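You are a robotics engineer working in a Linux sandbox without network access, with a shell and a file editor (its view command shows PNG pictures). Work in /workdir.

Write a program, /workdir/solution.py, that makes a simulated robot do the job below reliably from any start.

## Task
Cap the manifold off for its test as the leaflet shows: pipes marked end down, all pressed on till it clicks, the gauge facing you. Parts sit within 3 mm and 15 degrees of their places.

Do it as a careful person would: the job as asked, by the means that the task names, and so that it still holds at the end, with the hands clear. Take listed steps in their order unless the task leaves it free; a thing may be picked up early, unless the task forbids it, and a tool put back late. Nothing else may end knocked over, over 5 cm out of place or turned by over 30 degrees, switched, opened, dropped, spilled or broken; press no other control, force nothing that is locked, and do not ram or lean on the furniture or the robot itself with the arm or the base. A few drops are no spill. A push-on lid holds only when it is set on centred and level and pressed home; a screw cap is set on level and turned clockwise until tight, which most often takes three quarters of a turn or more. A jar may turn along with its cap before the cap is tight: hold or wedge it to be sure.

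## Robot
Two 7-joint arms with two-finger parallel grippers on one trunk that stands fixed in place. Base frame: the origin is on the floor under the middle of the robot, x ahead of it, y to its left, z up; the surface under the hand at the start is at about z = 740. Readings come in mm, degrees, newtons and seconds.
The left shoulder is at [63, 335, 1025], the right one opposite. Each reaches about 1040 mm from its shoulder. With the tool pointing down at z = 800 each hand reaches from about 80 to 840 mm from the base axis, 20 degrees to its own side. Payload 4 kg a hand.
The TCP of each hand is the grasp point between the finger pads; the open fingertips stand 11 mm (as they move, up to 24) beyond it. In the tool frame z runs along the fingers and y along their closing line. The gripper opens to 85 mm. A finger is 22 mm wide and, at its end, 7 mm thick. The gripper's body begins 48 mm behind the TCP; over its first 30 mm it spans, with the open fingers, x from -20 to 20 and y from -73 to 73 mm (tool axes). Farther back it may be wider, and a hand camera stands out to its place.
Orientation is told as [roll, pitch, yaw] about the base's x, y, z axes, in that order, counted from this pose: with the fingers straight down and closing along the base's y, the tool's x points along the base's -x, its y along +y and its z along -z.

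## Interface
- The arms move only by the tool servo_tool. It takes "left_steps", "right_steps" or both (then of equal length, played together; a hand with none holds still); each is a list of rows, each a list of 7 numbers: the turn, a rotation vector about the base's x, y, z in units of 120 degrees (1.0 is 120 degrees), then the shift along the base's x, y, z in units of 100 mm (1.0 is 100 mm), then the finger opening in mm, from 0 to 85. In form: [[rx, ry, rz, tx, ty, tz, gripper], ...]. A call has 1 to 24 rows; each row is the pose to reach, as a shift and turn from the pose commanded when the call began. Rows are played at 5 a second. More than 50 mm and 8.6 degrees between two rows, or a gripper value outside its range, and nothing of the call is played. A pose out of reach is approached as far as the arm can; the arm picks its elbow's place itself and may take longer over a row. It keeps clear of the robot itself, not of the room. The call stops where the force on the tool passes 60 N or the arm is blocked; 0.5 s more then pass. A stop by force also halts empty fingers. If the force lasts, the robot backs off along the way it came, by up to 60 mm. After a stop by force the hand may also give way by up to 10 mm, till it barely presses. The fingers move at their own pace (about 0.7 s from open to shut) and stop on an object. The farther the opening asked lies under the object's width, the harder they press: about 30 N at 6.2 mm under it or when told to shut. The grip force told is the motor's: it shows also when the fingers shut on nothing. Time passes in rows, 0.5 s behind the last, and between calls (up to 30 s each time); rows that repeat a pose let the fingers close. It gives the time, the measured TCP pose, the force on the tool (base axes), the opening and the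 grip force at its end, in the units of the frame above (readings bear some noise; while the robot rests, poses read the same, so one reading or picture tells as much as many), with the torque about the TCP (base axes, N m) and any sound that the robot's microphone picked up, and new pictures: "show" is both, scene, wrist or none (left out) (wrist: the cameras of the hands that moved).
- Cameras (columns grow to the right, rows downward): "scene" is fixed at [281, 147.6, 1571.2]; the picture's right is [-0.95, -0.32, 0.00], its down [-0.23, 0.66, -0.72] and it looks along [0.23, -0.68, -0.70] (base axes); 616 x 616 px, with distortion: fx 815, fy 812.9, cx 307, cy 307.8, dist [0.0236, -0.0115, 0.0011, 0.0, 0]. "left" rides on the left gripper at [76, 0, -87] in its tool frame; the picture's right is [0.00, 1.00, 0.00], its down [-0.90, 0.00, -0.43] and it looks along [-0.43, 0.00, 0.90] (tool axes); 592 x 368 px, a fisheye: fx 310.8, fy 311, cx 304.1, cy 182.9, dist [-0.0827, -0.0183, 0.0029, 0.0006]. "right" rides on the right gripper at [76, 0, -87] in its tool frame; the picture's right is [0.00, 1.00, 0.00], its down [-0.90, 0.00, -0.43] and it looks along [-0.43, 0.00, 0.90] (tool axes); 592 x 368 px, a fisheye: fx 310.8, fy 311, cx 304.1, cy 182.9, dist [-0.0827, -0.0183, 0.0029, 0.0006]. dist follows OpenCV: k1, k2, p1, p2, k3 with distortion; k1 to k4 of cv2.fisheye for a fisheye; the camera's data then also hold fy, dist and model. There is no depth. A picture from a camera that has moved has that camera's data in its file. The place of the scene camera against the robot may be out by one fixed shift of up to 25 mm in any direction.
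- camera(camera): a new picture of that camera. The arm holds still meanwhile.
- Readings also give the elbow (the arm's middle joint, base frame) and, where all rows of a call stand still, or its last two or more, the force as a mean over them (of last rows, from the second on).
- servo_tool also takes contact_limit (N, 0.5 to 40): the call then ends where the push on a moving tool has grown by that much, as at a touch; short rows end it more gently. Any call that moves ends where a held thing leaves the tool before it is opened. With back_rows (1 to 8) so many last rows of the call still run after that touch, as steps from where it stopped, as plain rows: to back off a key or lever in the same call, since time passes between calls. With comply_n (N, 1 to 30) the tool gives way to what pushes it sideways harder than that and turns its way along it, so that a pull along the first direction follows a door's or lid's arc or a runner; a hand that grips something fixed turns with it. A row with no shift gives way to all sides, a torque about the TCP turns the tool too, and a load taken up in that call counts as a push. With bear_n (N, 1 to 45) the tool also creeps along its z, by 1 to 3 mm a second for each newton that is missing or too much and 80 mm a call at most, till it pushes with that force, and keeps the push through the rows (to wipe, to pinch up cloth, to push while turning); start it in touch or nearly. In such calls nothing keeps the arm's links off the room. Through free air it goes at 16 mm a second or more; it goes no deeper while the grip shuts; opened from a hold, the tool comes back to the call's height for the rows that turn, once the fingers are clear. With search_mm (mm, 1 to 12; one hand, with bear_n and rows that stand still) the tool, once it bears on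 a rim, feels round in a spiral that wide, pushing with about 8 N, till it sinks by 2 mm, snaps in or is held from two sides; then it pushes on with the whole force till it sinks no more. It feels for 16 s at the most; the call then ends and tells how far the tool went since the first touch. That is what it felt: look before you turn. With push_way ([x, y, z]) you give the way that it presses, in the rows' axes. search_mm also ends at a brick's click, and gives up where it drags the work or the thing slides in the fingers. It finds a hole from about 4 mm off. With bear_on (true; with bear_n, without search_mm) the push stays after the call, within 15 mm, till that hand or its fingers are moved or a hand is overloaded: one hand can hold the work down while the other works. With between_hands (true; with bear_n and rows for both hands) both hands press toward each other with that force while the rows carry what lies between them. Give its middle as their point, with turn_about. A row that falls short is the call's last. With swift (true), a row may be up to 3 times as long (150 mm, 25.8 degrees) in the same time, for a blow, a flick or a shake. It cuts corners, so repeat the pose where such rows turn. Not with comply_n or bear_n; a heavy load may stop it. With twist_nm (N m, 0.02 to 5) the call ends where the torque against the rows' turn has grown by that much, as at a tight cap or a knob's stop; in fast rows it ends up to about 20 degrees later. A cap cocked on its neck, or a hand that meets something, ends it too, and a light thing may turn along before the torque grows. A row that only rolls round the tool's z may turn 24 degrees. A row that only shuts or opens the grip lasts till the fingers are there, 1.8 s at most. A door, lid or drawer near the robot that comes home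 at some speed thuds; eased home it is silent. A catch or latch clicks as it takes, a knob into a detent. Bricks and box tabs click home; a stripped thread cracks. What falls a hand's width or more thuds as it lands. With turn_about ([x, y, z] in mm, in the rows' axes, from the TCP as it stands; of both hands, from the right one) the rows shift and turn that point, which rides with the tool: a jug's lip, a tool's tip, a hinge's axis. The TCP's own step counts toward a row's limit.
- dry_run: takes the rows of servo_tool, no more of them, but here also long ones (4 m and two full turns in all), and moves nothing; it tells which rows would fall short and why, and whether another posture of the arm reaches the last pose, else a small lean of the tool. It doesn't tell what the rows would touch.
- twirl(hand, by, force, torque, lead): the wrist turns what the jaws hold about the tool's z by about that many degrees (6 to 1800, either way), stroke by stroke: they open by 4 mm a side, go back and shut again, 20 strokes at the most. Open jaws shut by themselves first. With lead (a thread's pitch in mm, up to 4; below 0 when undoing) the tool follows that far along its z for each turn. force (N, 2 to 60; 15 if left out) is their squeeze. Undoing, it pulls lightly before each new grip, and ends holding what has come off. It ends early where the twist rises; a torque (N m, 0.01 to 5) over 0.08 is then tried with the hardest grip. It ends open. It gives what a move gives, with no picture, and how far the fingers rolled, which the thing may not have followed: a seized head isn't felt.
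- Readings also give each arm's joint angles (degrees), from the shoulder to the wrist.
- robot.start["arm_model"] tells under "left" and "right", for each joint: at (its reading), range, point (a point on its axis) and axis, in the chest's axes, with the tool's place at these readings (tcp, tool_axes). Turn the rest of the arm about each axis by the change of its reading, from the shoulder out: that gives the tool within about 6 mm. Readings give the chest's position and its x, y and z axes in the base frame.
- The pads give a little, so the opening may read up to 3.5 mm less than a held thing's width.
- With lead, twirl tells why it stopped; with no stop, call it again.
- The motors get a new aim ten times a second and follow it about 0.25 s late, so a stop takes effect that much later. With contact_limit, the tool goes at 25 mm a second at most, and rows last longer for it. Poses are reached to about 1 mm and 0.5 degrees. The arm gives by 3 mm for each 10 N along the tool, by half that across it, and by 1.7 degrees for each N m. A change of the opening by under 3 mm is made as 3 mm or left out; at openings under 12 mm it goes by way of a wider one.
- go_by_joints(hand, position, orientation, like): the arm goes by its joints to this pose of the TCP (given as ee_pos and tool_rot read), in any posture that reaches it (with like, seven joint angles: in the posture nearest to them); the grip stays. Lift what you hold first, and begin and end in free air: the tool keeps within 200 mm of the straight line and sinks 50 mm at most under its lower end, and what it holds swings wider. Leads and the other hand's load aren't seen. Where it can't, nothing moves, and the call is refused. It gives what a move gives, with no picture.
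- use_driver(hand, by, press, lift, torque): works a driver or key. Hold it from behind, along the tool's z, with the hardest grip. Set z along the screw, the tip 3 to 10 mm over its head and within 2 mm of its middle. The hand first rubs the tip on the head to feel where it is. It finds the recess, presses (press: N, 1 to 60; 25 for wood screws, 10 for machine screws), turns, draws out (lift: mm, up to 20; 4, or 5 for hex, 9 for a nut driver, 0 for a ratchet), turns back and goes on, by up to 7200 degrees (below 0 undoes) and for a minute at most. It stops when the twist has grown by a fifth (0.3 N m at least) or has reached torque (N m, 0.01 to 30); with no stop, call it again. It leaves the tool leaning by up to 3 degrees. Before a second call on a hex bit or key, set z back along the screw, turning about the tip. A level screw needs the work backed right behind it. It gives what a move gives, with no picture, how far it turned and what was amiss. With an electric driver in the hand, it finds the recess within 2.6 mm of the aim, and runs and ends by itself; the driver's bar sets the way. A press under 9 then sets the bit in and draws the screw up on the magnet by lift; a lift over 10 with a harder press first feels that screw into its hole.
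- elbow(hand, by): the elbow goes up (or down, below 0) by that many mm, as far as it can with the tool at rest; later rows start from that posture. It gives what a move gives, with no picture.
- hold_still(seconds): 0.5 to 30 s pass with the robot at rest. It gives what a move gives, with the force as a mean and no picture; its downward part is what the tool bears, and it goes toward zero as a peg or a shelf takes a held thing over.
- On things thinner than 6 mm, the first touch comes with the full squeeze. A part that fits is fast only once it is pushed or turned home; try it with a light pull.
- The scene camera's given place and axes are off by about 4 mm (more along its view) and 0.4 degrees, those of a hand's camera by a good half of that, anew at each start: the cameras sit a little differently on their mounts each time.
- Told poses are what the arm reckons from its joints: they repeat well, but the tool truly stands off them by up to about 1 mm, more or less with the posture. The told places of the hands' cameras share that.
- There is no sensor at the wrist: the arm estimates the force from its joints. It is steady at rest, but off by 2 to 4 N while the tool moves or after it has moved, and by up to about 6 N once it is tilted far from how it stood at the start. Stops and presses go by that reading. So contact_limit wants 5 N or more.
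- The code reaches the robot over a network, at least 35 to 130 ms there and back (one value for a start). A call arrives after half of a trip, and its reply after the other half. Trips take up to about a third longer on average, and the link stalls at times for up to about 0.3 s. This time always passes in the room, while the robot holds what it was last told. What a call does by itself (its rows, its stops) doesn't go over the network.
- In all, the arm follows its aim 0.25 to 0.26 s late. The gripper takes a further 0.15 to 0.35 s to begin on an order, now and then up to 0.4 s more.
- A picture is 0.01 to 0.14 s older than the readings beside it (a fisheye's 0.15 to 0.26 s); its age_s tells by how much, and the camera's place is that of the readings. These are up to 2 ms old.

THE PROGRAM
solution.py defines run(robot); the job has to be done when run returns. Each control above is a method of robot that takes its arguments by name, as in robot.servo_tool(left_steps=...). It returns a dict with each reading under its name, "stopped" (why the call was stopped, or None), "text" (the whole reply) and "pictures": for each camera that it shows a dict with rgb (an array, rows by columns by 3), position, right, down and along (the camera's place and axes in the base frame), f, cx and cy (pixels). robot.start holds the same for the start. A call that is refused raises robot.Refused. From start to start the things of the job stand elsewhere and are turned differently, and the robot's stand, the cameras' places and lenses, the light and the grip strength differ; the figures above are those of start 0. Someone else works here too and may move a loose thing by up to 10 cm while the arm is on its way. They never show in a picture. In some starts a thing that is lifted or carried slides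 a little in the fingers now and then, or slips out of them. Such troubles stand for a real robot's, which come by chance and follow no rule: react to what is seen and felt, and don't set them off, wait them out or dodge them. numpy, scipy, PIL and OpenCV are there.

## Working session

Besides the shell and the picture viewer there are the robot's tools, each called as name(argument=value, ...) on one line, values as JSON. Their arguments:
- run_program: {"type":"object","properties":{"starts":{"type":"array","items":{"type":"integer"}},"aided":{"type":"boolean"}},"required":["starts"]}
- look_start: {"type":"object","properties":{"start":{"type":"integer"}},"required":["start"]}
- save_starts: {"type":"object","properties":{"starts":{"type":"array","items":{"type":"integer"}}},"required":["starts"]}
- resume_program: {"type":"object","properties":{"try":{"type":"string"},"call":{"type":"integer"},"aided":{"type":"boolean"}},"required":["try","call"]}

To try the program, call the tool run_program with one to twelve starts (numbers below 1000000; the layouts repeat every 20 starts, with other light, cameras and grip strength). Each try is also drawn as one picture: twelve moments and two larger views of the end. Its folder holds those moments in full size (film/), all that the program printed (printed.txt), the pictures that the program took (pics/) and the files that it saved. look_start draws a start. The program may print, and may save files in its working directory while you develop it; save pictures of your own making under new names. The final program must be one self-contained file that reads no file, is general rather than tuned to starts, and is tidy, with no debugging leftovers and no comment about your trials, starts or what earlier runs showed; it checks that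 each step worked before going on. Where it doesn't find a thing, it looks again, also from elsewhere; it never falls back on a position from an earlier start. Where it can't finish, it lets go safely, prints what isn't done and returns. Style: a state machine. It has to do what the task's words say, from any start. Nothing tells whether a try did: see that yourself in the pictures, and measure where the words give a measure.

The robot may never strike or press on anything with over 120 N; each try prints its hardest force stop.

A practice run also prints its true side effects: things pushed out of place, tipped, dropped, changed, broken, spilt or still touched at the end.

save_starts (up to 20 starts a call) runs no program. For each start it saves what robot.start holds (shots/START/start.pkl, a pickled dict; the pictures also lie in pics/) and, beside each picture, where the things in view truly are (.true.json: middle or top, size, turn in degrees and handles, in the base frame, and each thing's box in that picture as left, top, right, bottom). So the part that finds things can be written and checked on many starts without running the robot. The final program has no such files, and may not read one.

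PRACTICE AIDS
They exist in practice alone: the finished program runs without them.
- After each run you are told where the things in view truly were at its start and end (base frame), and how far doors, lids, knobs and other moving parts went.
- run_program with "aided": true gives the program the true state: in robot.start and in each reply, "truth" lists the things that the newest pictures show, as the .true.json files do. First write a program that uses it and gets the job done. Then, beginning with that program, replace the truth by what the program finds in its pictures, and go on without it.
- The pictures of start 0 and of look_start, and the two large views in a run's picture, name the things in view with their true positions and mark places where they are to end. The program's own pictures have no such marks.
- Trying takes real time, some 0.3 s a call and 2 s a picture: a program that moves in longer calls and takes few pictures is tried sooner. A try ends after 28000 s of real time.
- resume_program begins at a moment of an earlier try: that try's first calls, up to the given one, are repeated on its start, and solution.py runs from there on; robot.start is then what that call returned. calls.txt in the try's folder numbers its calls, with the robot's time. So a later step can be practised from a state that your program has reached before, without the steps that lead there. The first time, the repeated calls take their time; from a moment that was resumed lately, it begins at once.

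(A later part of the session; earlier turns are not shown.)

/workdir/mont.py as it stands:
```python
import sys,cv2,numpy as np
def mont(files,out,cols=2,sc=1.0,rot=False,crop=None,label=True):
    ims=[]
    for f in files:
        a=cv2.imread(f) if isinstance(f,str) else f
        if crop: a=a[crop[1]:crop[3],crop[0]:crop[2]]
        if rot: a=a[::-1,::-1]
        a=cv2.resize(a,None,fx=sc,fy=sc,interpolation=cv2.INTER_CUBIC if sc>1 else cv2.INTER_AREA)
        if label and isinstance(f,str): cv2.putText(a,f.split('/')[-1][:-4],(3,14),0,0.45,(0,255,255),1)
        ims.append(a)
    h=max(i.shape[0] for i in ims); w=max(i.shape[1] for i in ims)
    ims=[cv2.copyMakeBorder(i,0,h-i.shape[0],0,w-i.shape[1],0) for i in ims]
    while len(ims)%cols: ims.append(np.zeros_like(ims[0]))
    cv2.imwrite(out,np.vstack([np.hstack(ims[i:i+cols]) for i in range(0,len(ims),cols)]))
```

```bash
cd /workdir; cat src/h_job.py; cat devhook.py drophook.py build.sh ed.py
```

```text
# ------------------------------------------------------------------------------------ job

@dataclass
class Step:
    """A part that is to go on, and where that is in the manifold's frame."""
    name: str
    place: tuple
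    tries: int = 0


def leaflet_steps():
    """The leaflet's order. Each row is filled from its far end, so that nothing is carried past a pipe."""
    far_first = list(zip(OUTLET_COLOURS, SPINDLES, OUTLETS))[::-1]
    steps = [Step(f"{colour} handle", spindle) for colour, spindle, _ in far_first]
    steps += [Step(f"{colour} pipe", outlet) for colour, _, outlet in far_first]
    steps += [Step(name, outlet) for name in ("liner", "stop end") for _, _, outlet in far_first]
    return steps + [Step("gauge", PORT)]


# In the manifold's frame: the tool's poses for calibrating, and the points for surveying and searching.
CALIBRATION_VIEWS = [((60, 0, 150), (0, -22, 0)), ((82, -66, 150), (0, 0, 0)), ((82, 64, 150), (0, 0, 0)),
                     ((37, 0, 160), (0, 0, 0)), ((37, 0, 160), (0, 0, 90)), ((37, 0, 160), (0, 0, 180)),
                     ((-3, 0, 150), (0, -22, 180)), ((37, 0, 130), (0, 20, 180))]
SURVEY_POINTS = [(0, -200, 0), (-140, 0, 0), (20, 260, 0), (-140, 180, 0), (-140, -180, 0)]
SEARCH_POINTS = list(product((-300, -150, 0, 130), range(-420, 561, 140), [0]))
HEAVY = ("stop end", "gauge")  # these can sink far in the fingers
MOST_TRIES, MOST_MISHAPS = 12, 30


class Job:
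    """The state machine. Each state is a method that returns the next one; None ends the job."""

    def __init__(self, robot):
        self.robot, self.arm, self.world = robot, Arm(robot), World()
        self.balance = colour_balance(robot.start["pictures"]["right"]["rgb"])
        self.mount = np.eye(4)
        self.steps = leaflet_steps()
        self.part = None  # the one being fitted
        self.last_known = None  # its position
        self.strayed = set()  # the parts that may lie any way up
        self.sightings = None  # the search for it, while one is under way
        self.misses = []  # the tool's poses in which the fingers did not get it
        self.views = []  # the close pictures of the part
        self.held = None  # the grasp, while the part is in the fingers
        self.clicks_due = 0
        self.tops = {}  # for each place, the tool's height at the last press there
        self.surveyed = False
        self.mishaps = 0

    def run(self):
        state = self.find_manifold
        while state:
            try:
                state = state()
            except (Slipped, Blocked, self.robot.Refused) as trouble:
                self.mishaps += 1
                print(f"{state.__name__}: {trouble.__doc__ or 'Refused.'} {trouble}")
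                if state in (self.give_up, self.finish):
                    return
                state = self.give_up if self.mishaps > MOST_MISHAPS else self.back_off

    # Helpers

    @property
    def fitting(self):
        return FITTINGS[self.part.kind]

    @property
    def home(self):
        """The frame of the part once it is on."""
        return self.world.manifold.frame @ shift(*self.steps[0].place[:2], self.fitting.home)

    def picture(self):
        arm = self.arm
        return Picture(arm.reply["pictures"]["right"], arm.tool, arm.opening, self.balance, self.mount)

    def outline(self):
        """Points on the hand and on what it holds, in the tool's frame."""
        if self.held:
            load = apply(self.held.in_hand, self.part.corners)
            return np.vstack([hand_points(round(self.held.width))[::3], load, load + 8 * Z])
        return np.vstack([hand_points(round(opening))[::3] for opening in (self.arm.opening, self.arm.grip)])

    def way_to(self, goal):
        self.arm.make_room(goal)
        return route(self.world, self.arm.aim, goal, self.outline())

    def travel(self, goal, **options):
        self.arm.follow(self.way_to(goal), LADEN if self.held else BRISK, **options)

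    def pictures_from(self, tools):
        """A picture from each pose that there is a way to, or from as near it as is safe and in reach."""
        for tool in tools:
            rise, = self.world.headroom([apply(drawn_in(tool), self.outline())])
            legs = self.way_to(drawn_in(shift(z=max(rise, 0)) @ tool))
            if self.arm.can_follow(legs):
                self.arm.follow(legs, **PICTURE)
                yield self.picture()

    def look_about(self):
        """The poses in which the part seems to lie: where it was last, from there outward, from other sides."""
        world, part = self.world, self.part
        yield placed(self.home, self.last_known)
        points = sorted(apply(world.manifold.frame, SEARCH_POINTS), key=lambda point: length(point - self.last_known))
        for count, yaw, least in ((6, 0, GOOD), (3, 180, 0.4), (len(points), 0, 0.4), (16, 90, POOR)):
            for picture in self.pictures_from(viewpoint(point, 280, 12, yaw) for point in points[:count]):
                while (frame := world.seek(picture, part, True, least)) is not None:
                    yield frame

    def first_reachable(self, grasps):
        """The first of these grasps that is unlike those that failed and that the arm can get to."""
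        fresh = (grasp for grasp in grasps if not any(is_near(grasp.tool, miss, 8, 25) for miss in self.misses))
        for grasp in islice(fresh, 40):
            if self.arm.can_follow([*self.way_to(grasp.backed(42)), [grasp.tool]]):
                return grasp
        return None

    def close_on(self, grasp):
        """Takes the part from just before this grasp, and tells whether it is in the fingers."""
        arm = self.arm
        arm.settle(grasp.backed(self.standoff(grasp)))
        if not arm.touch(grasp.tool):
            arm.set_grip(0)
            if abs(arm.opening - grasp.width) < 3.5:
                x, _, z = apply(inverse(arm.tool), grasp.frame[:3, 3])
                in_hand = placed(grasp.in_hand, (x, grasp.in_hand[1, 3], z))
                self.held = Grasp(arm.tool, arm.tool @ in_hand, grasp.width, grasp.opening)
                self.part.frame, self.misses = None, []
                return True
            arm.set_grip(grasp.opening)
        arm.move(grasp.backed(42), CAREFUL)
        self.misses.append(grasp.tool)
        self.strayed.add(self.part)
        return False

    def standoff(self, grasp):
        """How far back from a grasp the fingertips are just clear of the part."""
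        return fingertip(grasp.opening) - apply(grasp.in_hand, self.part.corners)[:, 2].min() + 6

    def let_go(self):
        """Opens the fingers and draws them off the part."""
        held, self.held = self.held, None
        self.part.frame = self.arm.tool @ held.in_hand
        self.last_known = self.part.position
        self.arm.set_grip(held.width + 12)
        self.arm.move(self.arm.aim @ shift(z=-self.standoff(held) - 8), CAREFUL)

    # States

    def find_manifold(self):
        manifold = self.world.manifold
        manifold.frame = self.world.seek(self.picture(), manifold) if self.arm.reply["pictures"] else None
        for x, y in product((480, 600, 360), (-500, -700, -300)):
            if manifold.frame is not None:
                return self.calibrate
            self.arm.move(tool_pose((x, y, BENCH + 290)), **PICTURE)
            manifold.frame = self.world.seek(self.picture(), manifold)
        return self.give_up if manifold.frame is None else self.calibrate

    def calibrate(self):
        """Measures the manifold and the camera's mount together."""
        manifold = self.world.manifold
        self.mount = np.eye(4)
        pictures = list(self.pictures_from(manifold.frame @ tool_pose(*view) for view in CALIBRATION_VIEWS))
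        found = calibrate(pictures, manifold.frame)
        if found is None:
            self.world.decoys.append((str(manifold), manifold.position))
            raise Blocked("the manifold's sockets were not made out")
        self.mount, manifold.frame = found
        self.world.bench = manifold.position[2]
        return self.survey

    def survey(self):
        world = self.world
        for picture in self.pictures_from(viewpoint(point, 270) for point in apply(world.manifold.frame, SURVEY_POINTS)):
            world.update(picture)
            if all(part.frame is not None for part in world.parts):
                break
        self.surveyed = True
        return self.choose

    def choose(self):
        if not self.steps:
            return self.finish
        step, world = self.steps[0], self.world
        step.tries += 1
        self.sightings = None
        if step.tries > MOST_TRIES:
            return self.give_up
        if self.part is None:
            def distance(part):
                return np.inf if part.frame is None else length(part.position - world.manifold.position)

            self.part = min((part for part in world.loose() if str(part) == step.name), key=distance)
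            self.last_known = world.manifold.position
            self.clicks_due = self.arm.clicks + self.fitting.clicks
        return self.search if self.part.frame is None else self.locate

    def search(self):
        """Goes on with the search for a part that is not where it was."""
        self.strayed.add(self.part)
        self.arm.grip = 85
        self.sightings = self.sightings or self.look_about()
        self.part.frame = next(self.sightings, None)
        if self.part.frame is not None:
            return self.locate
        self.world.decoys.clear()
        self.steps[0].tries += MOST_TRIES // 2
        return self.choose

    def locate(self):
        """Takes a close look at the part, from several sides if it may have fallen."""
        world, part, any_way = self.world, self.part, self.part in self.strayed
        self.last_known = part.position
        self.arm.grip = 85 if any_way else self.fitting.width + 16
        above = viewpoint(part.position, 170)
        sides = [viewpoint(part.position, 170, 35, yaw) for yaw in (0, 90, 180, -50)] if any_way else []
        self.views = list(islice(self.pictures_from([above, *filter(within_reach, sides)]), 4))
        frame = world.examine(self.views, part, any_way) if self.views else None
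        if frame is None and any_way:
            world.decoys.append((str(part), self.last_known))
            return self.search
        if frame is None:
            part.frame = world.seek(self.views[0], part, any_way=True) if self.views else None
            self.strayed.add(part)
            return self.choose
        part.frame = frame
        if length((part.position - self.last_known)[:2]) > 45:
            return self.choose
        if any_way and part.kind == "pipe" and marked_end(self.views, frame) > 0:
            frame = frame @ turn(X, 180)
        world.update(self.views[0])
        part.frame = frame
        return self.press if self.is_in_place() else self.grasp

    def is_in_place(self):
        """Whether the part stands in or on its place, the right way round."""
        home = shift(z=self.fitting.depth / 2) @ self.home
        across = lambda frame: length((frame - home)[:2, 3])
        return any(is_near(frame, home, self.fitting.depth / 2 + 2, 12) and across(frame) < 3.5 for frame in twins(self.part))

    def grasp(self):
        """Takes an upright part as it has to be held for fitting, after a last look."""
        world, part, arm = self.world, self.part, self.arm
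        grasp = self.first_reachable(fitting_grasps(world, part))
        if grasp is None:
            return self.right
        arm.grip = grasp.opening
        self.travel(grasp.backed(self.standoff(grasp) + 6), **PICTURE)
        picture = self.picture()
        frame, _ = world.fit([self.views[0], picture], part, grasp.frame, ON_BENCH[:2 if part.kind in ROUND else 3])
        found = world.agreement([picture], part, frame)
        if found.seen > 0.5 and found.match < POOR or length((frame - grasp.frame)[:3, 3]) > 3:
            return self.choose
        if part.kind == "pipe" and marked_end([picture], frame) > 0:
            part.frame = frame @ turn(X, 180)
            return self.right
        grasp = Grasp(frame @ inverse(grasp.in_hand), frame, grasp.width, grasp.opening)
        return self.carry if self.close_on(grasp) else self.choose

    def right(self):
        """Takes a part that has fallen over or is hemmed in, to set it down in the open."""
        grasp = self.first_reachable(righting_grasps(self.world, self.part))
        self.strayed.add(self.part)
        if grasp is None:
            self.steps[0].tries += 3
            return self.choose
        self.arm.grip = grasp.opening
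        self.travel(grasp.backed(max(self.standoff(grasp), 42)))
        if not self.close_on(grasp):
            return self.choose
        self.arm.move(self.held.backed(12), CAREFUL)
        return self.put_down

    def put_down(self):
        """Sets the part down in the open: upright if it can be, else on its side, else as it is held."""
        world, part, arm = self.world, self.part, self.arm
        spots = free_spots(world, part)
        ways = [(rest, 0) for rest in rests_by_merit(part)] + [(self.held.frame, drop) for drop in (0, 4, 8, 14, 22)]
        place = self.first_reachable(place for rest, drop in ways
                                     for place in islice(placements(world, part, self.held, rest, spots, drop), 10))
        place = place or self.held
        self.travel(shift(z=12) @ place.tool, rest=2)
        arm.touch(shift(z=-1.5) @ place.tool, 6)
        self.let_go()
        self.strayed.add(part)
        return self.choose

    def carry(self):
        """Brings the part over its place, and looks how a heavy one sits in the fingers."""
        arm, part, held = self.arm, self.part, self.held
        above, ending = (20, PICTURE) if part.kind in HEAVY else (12, dict(rest=2))
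        self.travel(shift(z=self.fitting.depth + above) @ self.home @ inverse(held.in_hand), **ending)
        if abs(arm.opening - held.width) > 3.5:
            raise Slipped()
        if part.kind in HEAVY:
            frame = arm.tool @ held.in_hand
            window = Window(self.picture(), part, frame, self.world.others(), margin=16)
            frame, _ = refine([window], frame, [(*arm.tool[:3, 2], 0, 0, 0)], step=4)
            if agreement([window], frame).quality > POOR:
                self.held = Grasp(arm.tool, frame, held.width, held.opening)
        return self.insert

    def insert(self):
        """Lowers the part into its place, feeling for the hole if it lands on the rim."""
        arm, fitting = self.arm, self.fitting
        home = self.home @ inverse(self.held.in_hand)

        def sunk():
            return fitting.depth - (arm.tool - home)[2, 3]

        for spiral in (4, 7):
            arm.settle(placed(home, (*home[:2, 3], arm.tool[2, 3])))
            arm.touch(shift(z=fitting.short) @ home, 9)
            if sunk() < 5:
                arm.bear(9, 5, search_mm=spiral)
            if 5 <= sunk() < fitting.depth + 4 and length((arm.tool - home)[:2, 3]) < 8:
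                self.let_go()
                return self.press
            arm.move(shift(z=sunk() + 8) @ arm.aim, CAREFUL)
        return self.put_down

    def press(self):
        """Presses the part home with the closed fingertips, till it clicks and stands at its height."""
        arm, part, step = self.arm, self.part, self.steps[0]
        home = self.home @ shift(z=part.corners[:, 2].max() + fingertip(0)) @ DOWN
        arm.set_grip(0)
        if length((arm.tool - home)[:2, 3]) > 10:
            self.travel(shift(z=self.fitting.depth + 8) @ home)
        for force in (36, 41, 45):
            arm.settle(placed(home, (*home[:2, 3], arm.aim[2, 3])))
            if not arm.touch(shift(z=-9) @ home):
                break
            arm.bear(force, 7)
            top = arm.tool[2, 3]
            arm.move(shift(z=50) @ arm.aim, CAREFUL, **(PICTURE if part.kind == "liner" else {}))
            if part.kind == "liner" and top < self.tops[step.place] + 0.6:  # a liner adds little height
                if self.world.agreement([self.picture()], part, self.home).match < POOR:
                    break
            if abs(top - home[2, 3]) < 2.8 and (arm.clicks >= self.clicks_due or force == 45):
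                self.tops[step.place] = top
                return self.tick_off
        self.strayed.add(part)
        return self.choose

    def tick_off(self):
        if self.arm.clicks < self.clicks_due:
            print(f"The {self.part} stands at its height, but no click was heard.")
        self.part.frame = self.home
        self.world.seated.append(self.part)
        self.steps.pop(0)
        self.part = None
        return self.choose

    def back_off(self):
        """After a slip or a stop: takes stock, and draws the hand away."""
        arm = self.arm
        if self.held and abs(arm.opening - self.held.width) > 3.5:
            self.held, self.last_known = None, np.append(arm.tool[:2, 3], self.world.bench + 30)
        arm.move(drawn_in(arm.aim @ shift(z=-25)), CAREFUL)
        if not self.surveyed:
            return self.find_manifold
        self.strayed.add(self.part)
        return self.put_down if self.held else self.choose

    def give_up(self):
        print("Not done:", ", ".join(step.name for step in self.steps))
        if self.held:
            self.put_down()
        return self.finish

    def finish(self):
        self.arm.grip = 85
        self.travel(drawn_in(tool_pose((*self.arm.aim[:2, 3], self.world.bench + 300))))
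        if not self.steps:
            print("The manifold is capped off.")


def run(robot):
    Job(robot).run()


# ===== development hooks (not part of the final program)
import pickle as _pickle, time as _time, traceback as _tb
def plog(*a):
    with open('log.txt', 'a') as f: print(*a, file=f)
_KNOWN = ('time_s','left_','right_ee','right_tool','right_ft','right_mean','right_wrist','right_grip','right_joint','right_elbow','right joints','chest','left joints','stopped in')
_T0, _LIMIT, _CALLS = _time.time(), 3600, 2200
class _Spy:
    def __init__(s, robot): s.r = robot; s.start = robot.start; s.Refused = robot.Refused; s.n = 0; s.worlds = {}; s.all = [robot.start]; s.truth = robot.start.get('truth')
    def __getattr__(s, name):
        def call(**kw):
            if _time.time() - _T0 > _LIMIT or s.n > _CALLS: raise KeyboardInterrupt('guard')
            try: r = getattr(s.r, name)(**kw)
            except s.r.Refused as e:
                plog('   REFUSED', name, e); s.all.append(str(e)); raise
            s.n += 1; s.all.append({k: v for k, v in r.items() if k != 'arm_model'})
            rows = kw.get('right_steps') or kw.get('left_steps') or []
            opt = ' '.join(f'{k}={v}' for k, v in kw.items() if 'steps' not in k)
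            if name == 'dry_run':
                if 'fall short' in r['text']: plog('   ', s.n, 'dry', r['text'][:150])
                return r
            if r.get('truth') is not None: s.truth = r['truth']
            extra = [l for l in r['text'].split('\n') if not l.startswith(_KNOWN)]
            plog('   ', s.n, len(rows), opt, r['right_ee_pos'], r['right_tool_rot'], 'F', np.round(r['right_ft_force']).tolist(), 'w', r['right_gripper_width'], 't', r['time_s'], (r['stopped'] or '')[:70], ' | '.join(extra)[:200])
            return r
        return call
def _r(v, n=1): return np.round(np.asarray(v, float), n).tolist()
def _wrap(name):
    f = getattr(Job, name)
    def g(self):
        t = _time.process_time()
        plog(name.upper(), self.part or '')
        if name == 'locate' and self.part in self.strayed: self.robot.worlds[self.robot.n] = ([(b.kind, b.colour, None if b.frame is None else b.frame.copy()) for b in [self.world.manifold, self.world.rack, self.world.block, *self.world.parts]], self.world.parts.index(self.part))
        out = f(self)
        part = self.part
        if name == 'calibrate': plog('  manifold', _r(self.world.manifold.position, 2), _r(heading(self.world.manifold.frame[:3, 0]), 2), 'mount', _r(self.mount[:3, 3]), _r(turn_between(np.eye(4), self.mount), 2))
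        if name == 'survey': plog('  ', [(str(b), None if b.frame is None else _r(b.position, 0)) for b in self.world.parts])
        if name in ('locate', 'press', 'give_up') and part is not None and part in self.strayed:
            tr = [(x['centre'], x.get('yaw'), x.get('tilt')) for x in self.robot.truth or [] if 'centre' in x and part.kind in x['name'] and (part.colour or '') in x['name']]
            kn = [o.position for o in self.world.others(part) if o.kind == part.kind]
            plog('  TRUTH', [t for t in tr if not any(length(t[0] - k) < 6 for k in kn)])
        if name in ('locate', 'search') and part.frame is not None: plog('  at', _r(part.position), 'lean', _r(lean(part.frame)), 'hd', _r(heading(part.frame[:3, 0])), '->', out.__name__)
        if name in ('grasp', 'carry', 'right') and self.held:
            plog('  in hand', _r(self.held.in_hand[:3, 3]))
            tr = [apply(inverse(self.arm.tool), x.get('centre') or x.get('middle')) for x in self.robot.truth or [] if part.kind in x['name']]
            if tr: plog('  true   ', _r(min(tr, key=length)))
        if name == 'press': plog('  done' if out == self.tick_off else '  not done', self.arm.clicks, self.clicks_due)
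        if _time.process_time() - t > 2: plog('  cpu', _r(_time.process_time() - t))
        return out
    g.__name__ = name
    setattr(Job, name, g)
for _n in 'find_manifold calibrate survey search locate grasp right put_down carry insert press back_off give_up finish'.split(): _wrap(_n)
_agreement = World.agreement
def _agr(self, pictures, body, frame):
    a = _agreement(self, pictures, body, frame)
    import sys
    caller = sys._getframe(1).f_code.co_name
    if caller in ('grasp', 'check', 'examine'): plog('  agree', caller, _r([a.seen, a.match, a.spill], 2), _r(frame[:3, 3]))
    return a
World.agreement = _agr
def run(robot):
    spy = _Spy(robot)
    try: Job(spy).run()
    except BaseException: plog(_tb.format_exc()); print(_tb.format_exc()[-600:])
    _pickle.dump(spy.all, open('replies.pkl', 'wb')); _pickle.dump(spy.worlds, open('worlds.pkl', 'wb'))

# ===== drop test (development only)
_carry, _give_up, _dropped, _rng = Job.carry, Job.give_up, [], {}
_KINDS = ('handle', 'pipe', 'liner', 'stop end', 'gauge')
def _drop_carry(self):
    arm, step = self.arm, self.steps[0]
    rng = _rng.setdefault(0, np.random.default_rng(int(self.robot.start['pictures']['right']['rgb'].sum())))
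    if any(step is s for s in _dropped) or self.part.kind not in _KINDS: return _carry(self)
    _dropped.append(step)
    above = 20 if self.part.kind in HEAVY else 12
    poses = [arm.aim]
    for leg in self.way_to(shift(z=self.fitting.depth + above) @ self.home @ inverse(self.held.in_hand)): poses += along([poses[-1], *leg], LADEN)[1:]
    n = len(poses); k = int(rng.integers(2, n + 5)); poses = poses[1:] + poses[-1:] * 12
    first = max(k - 12, 0)
    if first: arm.servo(poses[:first])
    rows = [arm.row(p) for p in poses[first:k + 2]]
    for r in rows[max(k - 2 - first, 0):]: r[6] = self.held.width + 6
    plog('DROP', self.part, 'row', k, 'of', n, _r(poses[k][:3, 3], 0))
    arm.read(self.robot.servo_tool(right_steps=rows)); arm.aim = arm.tool
    arm.set_grip(0)
    self.mishaps -= 1
    if abs(arm.opening - self.held.width) < 3.5: plog('  (still held)')
    raise Slipped()
_drop_carry.__name__ = 'carry'
Job.carry = _drop_carry
def _skip(self):
    if not self.surveyed or not self.steps: return _give_up(self)
    plog('FAILED', self.part, _r(self.last_known, 0))
    if self.held: self.put_down()
    step = self.steps.pop(0)
    if 'pipe' in step.name: self.steps = [s for s in self.steps if s.place != step.place]
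    if self.part in self.world.parts and self.part.frame is not None: self.world.seated.append(self.part)
    self.part, self.mishaps, self.misses = None, 0, []
    return self.choose
_skip.__name__ = 'give_up'
Job.give_up = _skip
MOST_TRIES = 8
_search = Job.search
def _short_search(self):
    out = _search(self)
    return self.give_up if self.part.frame is None else out
_short_search.__name__ = 'search'
Job.search = _short_search
#!/bin/bash
cd /workdir; cat src/[a-y]_*.py > solution.py
[ "$1" = dev ] && cat devhook.py $2 >> solution.py
python3 -c "import ast;ast.parse(open('solution.py').read())"; wc -l solution.py
def sub(path, old, new, count=1):
    s=open(path).read()
    assert old in s, (path, old[:60])
    open(path,'w').write(s.replace(old,new,count))
def between(path, start, end, new):
    s=open(path).read(); a=s.index(start); b=s.index(end,a) if end else len(s)
    open(path,'w').write(s[:a]+new+s[b:])
A,B,C,D,E_,F,G,H=[f'/workdir/src/{n}.py' for n in 'a_geometry b_solids c_models d_vision e_world f_arm g_plan h_job'.split()]
```

```bash
cd /workdir; cat /tmp/el.py; echo ------; cat /tmp/w1.py; echo -----; cat rp.py; echo ----; cat vt.py; echo; cat drops.py; ls runs | tail -30
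```

```text
import sys; sys.path.insert(0,'/workdir')
from rp import *
def wrist_joints(T,swivel=0):
    w=apply(T,(0,0,-HAND))-SHOULDER; s=length(w); a=w/s
    up=Z-a*a[2]; up/=length(up); side=np.cross(a,up); out=up*np.cos(np.radians(swivel))+side*np.sin(np.radians(swivel))
    al=(UPPER_ARM**2-FOREARM**2+s*s)/(2*s); e=a*al+out*np.sqrt(max(UPPER_ARM**2-al*al,0)); f=(w-e)/FOREARM
    hinge=np.cross(out,a); z=T[:3,2]; b=np.cross(f,z); b/=length(b)
    return np.degrees([np.arctan2(np.cross(hinge,b)@f,hinge@b),np.arccos(f@z),np.arctan2(b@T[:3,0],-b@T[:3,1])])
for run in sys.argv[1:]:
    rows=[]
    for n,r in enumerate(x for x in pickle.load(open(f'/workdir/runs/{run}/replies.pkl','rb')) if not isinstance(x,str)):
        if 'right_elbow' not in r: continue
        T=toolpose(r); w=apply(T,(0,0,-310))-SHOULDER; j=r['right_joint angles']; e=np.array(r['right_elbow'])-SHOULDER
        a=w/length(w); up=Z-a*a[2]; up/=length(up); side=np.cross(a,up); sw=np.degrees(np.arctan2(e@side,e@up))
        rows.append((n,*r['right_elbow'],sw,*j[4:],*wrist_joints(T,sw),*angles_of(T),*T[:3,3]))
    rows=np.array(rows); i=rows[:,3].argmin(); np.set_printoptions(suppress=True,linewidth=200,precision=0)
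    print(run,'lowest',rows[i],'flipped share',(rows[:,6]<0).mean().round(2),'min x',rows[:,1].min())
    fl=np.where((rows[1:,6]<0)&(rows[:-1,6]>=0))[0]
    for i in fl[:2]: print('   flip',rows[i],'\n     ->',rows[i+1])
------
import sys; sys.argv=sys.argv[:1]; exec(open('/tmp/el.py').read())
rng=np.random.default_rng(0); bad=0;n=0
for i in range(3000):
    T=tool_pose((rng.uniform(380,680),rng.uniform(-800,-300),780),(rng.uniform(-40,40),rng.uniform(-60,60),rng.uniform(-70,290)))
    wrist=apply(T,(0,0,-HAND))-SHOULDER; span,b=length(wrist),heading(wrist)
    if not 330<span<731: continue
    j=wrist_joints(T)
    droop = np.arccos((span ** 2 + FOREARM ** 2 - UPPER_ARM ** 2) / (2 * span * FOREARM)) - np.arcsin(wrist[2] / span)
    f = apply(turn(Z, b), (np.cos(droop), 0, -np.sin(droop))) @ T[:3, :3]
    if i<8: print(j.round(),round(-heading(f[:2])),round(heading(f[:2])),within_reach(T))
    if within_reach(T): n+=1; bad=max(bad,abs(j[0]))
print(n,bad)
-----
from vt import *
import re
class Replay:
    """pictures of a dev run by call number"""
    def __init__(s,run):
        s.all=[r for r in pickle.load(open(f'/workdir/runs/{run}/replies.pkl','rb')) if not isinstance(r,str)]
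        s.log=open(f'/workdir/runs/{run}/log.txt').read().split('\n')
        s.bal=colour_balance(s.all[0]['pictures']['right']['rgb'])
        l=[x for x in s.log if x.startswith('  manifold')][-1]; v=[float(x) for x in re.findall(r'-?\d+\.\d+',l)]
        s.manifold=pose(v[:3],Z*v[3]); s.mount=pose(v[4:7],v[7:10])
        s.shots=[]; st=None
        for x in s.log:
            m=re.match(r'([A-Z_]+) (.*)',x)
            if m: st=m.groups()
            m=re.match(r'\s+(\d+) \d+ show=wrist',x)
            if m: s.shots.append((int(m.group(1)),*st))
    def pic(s,n): return pic(s.all[n],s.bal,s.mount)
    def tool(s,n): return toolpose(s.all[n])
    def world(s):
        W=World(); W.manifold.frame=s.manifold; W.bench=s.manifold[2,3]; W.rack.frame=shift(585,-310,W.bench); return W
def body(name):
    for k in FITTINGS:
        if name.endswith(k): return Body(k,name[:-len(k)].strip() or None)
def case(run,n,_c={}):
    """world, part and close pictures of the locate that began after call n (the first at or after n)"""
    if run not in _c: _c.clear(); _c[run]=(Replay(run),pickle.load(open(f'/workdir/runs/{run}/worlds.pkl','rb')))
    R,Ws=_c[run]; keys=sorted(Ws); k=[x for x in keys if x>=n][0]; nxt=([x for x in keys if x>k]+[1e9])[0]
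    bodies,i=Ws[k]; W=R.world()
    for b,(_,_,f) in zip([W.manifold,W.rack,W.block,*W.parts],bodies): b.frame=None if f is None else f.copy()
    ns=[m for m,s,p in R.shots if s=='LOCATE' and k<m<=nxt][:4]
    tr=[t for m in ns for t in R.all[m].get('truth') or [] if 'centre' in t and W.parts[i].kind in t['name'] and (W.parts[i].colour or '') in t['name']]
    return W,W.parts[i],[R.pic(m) for m in ns],list({tuple(t['centre']):(t['centre'],t['yaw'],t['tilt']) for t in tr}.values())
def crops(W,part,P,frame,margin=22,size=230,gains=False):
    out=[]
    for p in P:
        w=W.window(p,part,frame,0.3,margin); out.append(cv2.resize(showwin(w,frame),(size,size)))
    return np.hstack(out+[np.zeros((size,size,3),np.uint8)]*(4-len(out)))
----
import glob,pickle,sys,time
exec(''.join(open(f).read() for f in sorted(glob.glob('/workdir/src/[a-y]_*.py'))))
from mont import mont
R0=np.diag([-1.,1,-1])
def toolpose(r):
    T=np.eye(4); T[:3,:3]=Rotation.from_euler('xyz',r['right_tool_rot'],degrees=True).as_matrix()@R0; T[:3,3]=r['right_ee_pos']; return T
def views(s,run='011'): return pickle.load(open(f'/workdir/runs/{run}_start{s}/views.pkl','rb'))
def pic(r,bal,mount=np.eye(4)): return Picture(r['pictures']['right'],toolpose(r),r['right_gripper_width'],bal,mount)
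def overlay(p,bodies,sc=2,col=(255,0,255),usable=False):
    a=np.clip(p.rgb,0,255).astype(np.uint8)[:,:,::-1].copy()
    if usable: a[p.usable==0]=a[p.usable==0]//2+np.array([0,60,0],np.uint8)
    a=cv2.resize(a,None,fx=sc,fy=sc,interpolation=cv2.INTER_CUBIC)
    for b in bodies:
        for s in b.solids:
            c=apply(b.frame,s.corners)
            if s.axis is None:
                for i in range(8):
                    for j in range(i):
                        if bin(i^j).count('1')==1:
                            uv=(p.project(np.linspace(c[i],c[j],12))+.5)*sc-.5
                            cv2.polylines(a,[(uv*16).astype(np.int32)],False,col,1,cv2.LINE_AA,4)
            else:
                uv=(p.project(c)+.5)*sc-.5
                cv2.polylines(a,[cv2.convexHull((uv*16).astype(np.int32))],True,col,1,cv2.LINE_AA,4)
    return a
def showwin(w,frame,sc=1):
    a=np.clip(w.sample(w.picture.rgb),0,255).astype(np.uint8)[:,:,::-1].copy()
    c=w.draw(frame); e=(c!=np.roll(c,1,0))|(c!=np.roll(c,1,1))
    a=a.copy(); a[w.visible<.5]//=2; a[e]=(255,0,255)
    return cv2.resize(a,None,fx=sc,fy=sc,interpolation=cv2.INTER_NEAREST)
import json
CAMT=np.eye(4); CAMT[:3,:3]=Rotation.from_matrix(np.array([[0,1,0],[-.902,0,-.431],[-.431,0,.902]]).T).as_matrix(); CAMT[:3,3]=(76,0,-87)
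def filepic(path,opening=85,bal=None,mount=np.eye(4)):
    d=json.load(open(path+'.json')); d['rgb']=cv2.imread(path+'.png')[:,:,::-1].copy()
    if bal is None: bal=colour_balance(cv2.imread(path.rsplit('/',1)[0]+'/000_right.png')[:,:,::-1])
    C=np.eye(4); C[:3,:3]=np.array([d['right'],d['down'],d['along']]).T; C[:3,3]=d['position']
    p=Picture(d,C@inverse(CAMT),opening,bal,mount); p.tool=C@inverse(CAMT); return p

import re,sys,glob
AB=dict(LOCATE='l',GRASP='g',CARRY='c',INSERT='i',PRESS='p',SEARCH='S',RIGHT='R',PUT_DOWN='D',BACK_OFF='B',NUDGE='N',GIVE_UP='G')
tot={}
for d in sorted(glob.glob(f'runs/{sys.argv[1]}_start*'),key=lambda d:int(d.split('start')[1])):
    cur=None;n=0;out=[]
    for l in open(d+'/log.txt'):
        m=re.match(r'\s+(\d+) \d+',l)
        if m: n=int(m.group(1))
        m=re.match(r'DROP (.*) row (\d+) of (\d+)',l)
        if m: cur=dict(n=n,name=m[1],k=int(m[2])-int(m[3]),s='',t=None,ok=True,est=None); out.append(cur); continue
        if not cur: continue
        m=re.match(r'([A-Z_]+) (.*)',l)
        if m and m[1] in AB and not cur.get('end'): cur['s']+=AB[m[1]]
        if l.startswith('  TRUTH') and cur['t'] is None and not cur.get('end') and len(l)>12: cur['t']=re.sub(r'\.0\b| ','',l[8:].strip())[1:-1]
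        if l.startswith('FAILED') and not cur.get('end'): cur['ok']=False; cur['end']=True
        if l.startswith('  done'): cur['end']=True
    print(d[5:])
    for c in out:
        k=c['name'].split()[-1]; tot.setdefault(k,[0,0]); tot[k][0]+=c['ok']; tot[k][1]+=1
        if not c['ok'] or len(sys.argv)>2: print('  ',c['n'],'ok  ' if c['ok'] else 'FAIL',c['name'],c['k'],(c['t'] or '')[:60],c['s'][1:50])
print(tot)
006_start6
006_start9
007_start11
007_start9
008_start9
009_start9
010_start11
011_start3
011_start4
011_start7
011_start8
012_start1
013_start1
014_start1
015_start0
015_start10
015_start12
015_start13
015_start16
015_start2
015_start4
015_start5
015_start7
015_start9
016_start1
016_start11
016_start14
016_start3
016_start5
016_start8
```

```bash
cd /workdir; for r in 015 016; do grep -H "left the tool" -B400 runs/${r}_start*/log.txt | grep -E "^[^ ]*-(CARRY|RIGHT|PUT_DOWN|INSERT|GRASP)|left the tool" | grep -B1 "left the tool" | cut -c1-220; done; cat /tmp/sl.py | head -30; python3 drops.py 016 | cut -c1-150
```

```text
runs/015_start2/log.txt-CARRY red handle
runs/015_start2/log.txt:    67 19  [471.4, -597.1, 839.0] [-0.1, 0.1, 11.9] F [-2.0, 0.0, 2.0] w 0.0 t 144.6 stopped in row 9 (right hand): the held thing left the tool; the comma 
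--
runs/015_start2/log.txt-CARRY blue pipe
runs/015_start2/log.txt:    98 12 show=wrist [633.0, -629.0, 912.1] [0.1, -0.1, 0.2] F [-0.0, -2.0, 2.0] w 0.0 t 214.3 stopped in row 7 (right hand): the held thing left the tool; the comma 
runs/016_start14/log.txt-PUT_DOWN red pipe
runs/016_start14/log.txt:    551 14  [504.4, -592.4, 877.7] [0.0, -0.2, 0.0] F [-1.0, -0.0, -0.0] w 0.0 t 1108.7 stopped in row 8 (right hand): the held thing left the tool; the comma 
--
runs/016_start5/log.txt-GRASP liner
runs/016_start5/log.txt:    867 1  [505.3, -334.3, 806.2] [-0.2, 0.2, -0.2] F [0.0, -1.0, -1.0] w 0.0 t 1808.4 stopped in row 1 (right hand): the held thing left the tool; the comma 
--
runs/016_start5/log.txt-GRASP stop end
runs/016_start5/log.txt:    1069 14  [521.4, -541.3, 881.8] [0.1, 0.3, 0.0] F [0.0, -0.0, 0.0] w 0.0 t 2199.4 stopped in row 4 (right hand): the held thing left the tool; the comma 
--
runs/016_start8/log.txt-CARRY stop end
runs/016_start8/log.txt:    1182 15 show=wrist [513.5, -525.5, 871.9] [-0.1, -0.3, -0.1] F [-3.0, -1.0, -1.0] w 0.0 t 2452.9 stopped in row 6 (right hand): the held thing left the tool; the comma 
--
runs/016_start8/log.txt-PUT_DOWN stop end
runs/016_start8/log.txt:    1210 21  [519.4, -660.3, 852.4] [-13.9, -15.0, 80.6] F [-1.0, -1.0, -2.0] w 0.0 t 2511.6 stopped in row 5 (right hand): the held thing left the tool; the comma 
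--
runs/016_start8/log.txt-GRASP stop end
runs/016_start8/log.txt:    1312 13  [524.8, -425.4, 847.2] [0.3, 0.0, 70.8] F [-3.0, 0.0, -2.0] w 0.0 t 2699.1 stopped in row 5 (right hand): the held thing left the tool; the comma 
import re,glob,numpy as np,sys
for d in sorted(glob.glob(f'runs/{sys.argv[1]}_start*')):
    L=open(d+'/log.txt').read().split('\n'); st=None; g=None; out=[]
    for i,l in enumerate(L):
        m=re.match(r'([A-Z_]+) (.*)',l)
        if m: st,nm=m.groups()
        if l.startswith('  in hand'): ih=np.array(eval(l[9:]))
        if l.startswith('  true'):
            v=np.array(eval(l[7:]))
            if st=='GRASP': g=v
            if st=='CARRY' and g is not None and np.abs(v-g).max()>2 and np.abs(v-g).max()<40: out.append(f'{nm} {np.round(v-g,1).tolist()} est-true {np.round(ih-v,1).tolist()}')
        if 'left the tool' in l: out.append(f'SLIP {nm} {st}')
    print(d,out)
016_start1
   56 FAIL green handle 0 ([645,-579,753],17,90) SllgRlgR
   93 FAIL yellow handle -3 ([491,-581,750],-38,180) SllgRDlgRDlgRDlgRDlgRDlgRD
   499 FAIL liner -14 ([560,-329,759],160,76) SllgRlgRlgRlgRlgRlgR
   676 FAIL liner -8 ([539,-486,747],134,85),([559,-329,759],171,73) SllgRlgRlgRlgRll
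   841 FAIL liner 3 ([542,-490,747],75,85),([559,-329,759],171,73),([634,-488,87 SlgRlgRDlSlSlSlSlSlSlSllllSlSlSlSllSl
   1097 FAIL stop end 4 ([633,-598,874],100,0) SlSlSlSlSlS
   1268 FAIL stop end -2 ([607,-568,759],10,90),([633,-598,874],100,0) SlgRlgR
   1296 FAIL stop end -11 ([419,-437,753],132,90),([633,-598,874],100,0) SllgRDlgciplSlSlSlSlS
016_start3
   547 FAIL liner -12 ([574,-378,749],54,67) SlgRllgRlgRlgRlgRlgR
   660 FAIL liner -7 ([579,-377,749],94,68),([673,-609,747],-101,85) SlSlSllgRlgRlgRlgRlgRlgR
   920 FAIL liner -9 ([579,-377,749],94,68),([673,-609,747],-101,85),([665,-330,7 SllgRlgRlllgRl
   1043 FAIL stop end -7 ([649,-575,760],-81,0) SllgRlgR
   1156 FAIL stop end 3 ([633,-543,874],118,0) SlSlSlSlS
   1368 FAIL gauge -12  SlSlgRlSlgR
016_start5
   146 FAIL yellow handle 2 ([583,-543,813],-89,0) SlSlSlgRlgRlgRlgRlgRlgR
   430 FAIL yellow pipe -10 ([636,-331,762],41,90) SllgRBlgRBlgRBlgRBlgRBlgRB
   583 FAIL liner 1 ([633,-652,871],96,0) SllSlgRlgRlgRlgRlgRlgR
   901 FAIL stop end -4 ([-575,-203,13],-131,90),([379,-562,754],101,0) SlSlSlSlS
016_start8
   143 FAIL yellow handle 4 ([583,-543,813],-90,0) SlSlSlSlSlgRlSlSlSlSlS
   398 FAIL red handle -3 ([532,-513,747],-3,90) SllgRDlgRDlgRDlgRDlgRDlgRD
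   539 FAIL blue pipe -3 ([672,-630,748],-179,90) SlgRlgR
   769 FAIL liner -2 ([627,-526,753],31,85) SllllgRlgRlgRl
   940 FAIL liner -7 ([488,-384,747],-91,85),([627,-526,753],31,85) SlllgRllgRlgRlgR
   1113 FAIL stop end -8 ([469,-623,754],-105,180) SllgRDlgRDlgcBSlSlgRDBSllgRBBBBBBBBBBBBBBBBBBBBBB
   1371 FAIL gauge -10  SllgRlgR
016_start11
016_start14
   76 FAIL green handle -2 ([444,-636,750],-84,180) SlSlgRDlgRDlgRDlgRDlgRDlgRDlgRD
   248 FAIL yellow handle 3  SllgRlgRlgRlgRlgRlgR
   633 FAIL liner -2  SllgRlgR
   666 FAIL liner -9  SllgRllgRlgRlgRlgR
   767 FAIL liner -5  SllgRlgR
   805 FAIL liner 1  SllgRlgRlSlgRlgRlgRlgR
   933 FAIL stop end -9  SlgRDlgRDlgRDlgRDlgRDlgRDlgRD
   1129 FAIL stop end -2  SlgRlgR
{'handle': [16, 23], 'pipe': [18, 20], 'liner': [4, 17], 'end': [8, 17], 'gauge': [3, 5]}
```

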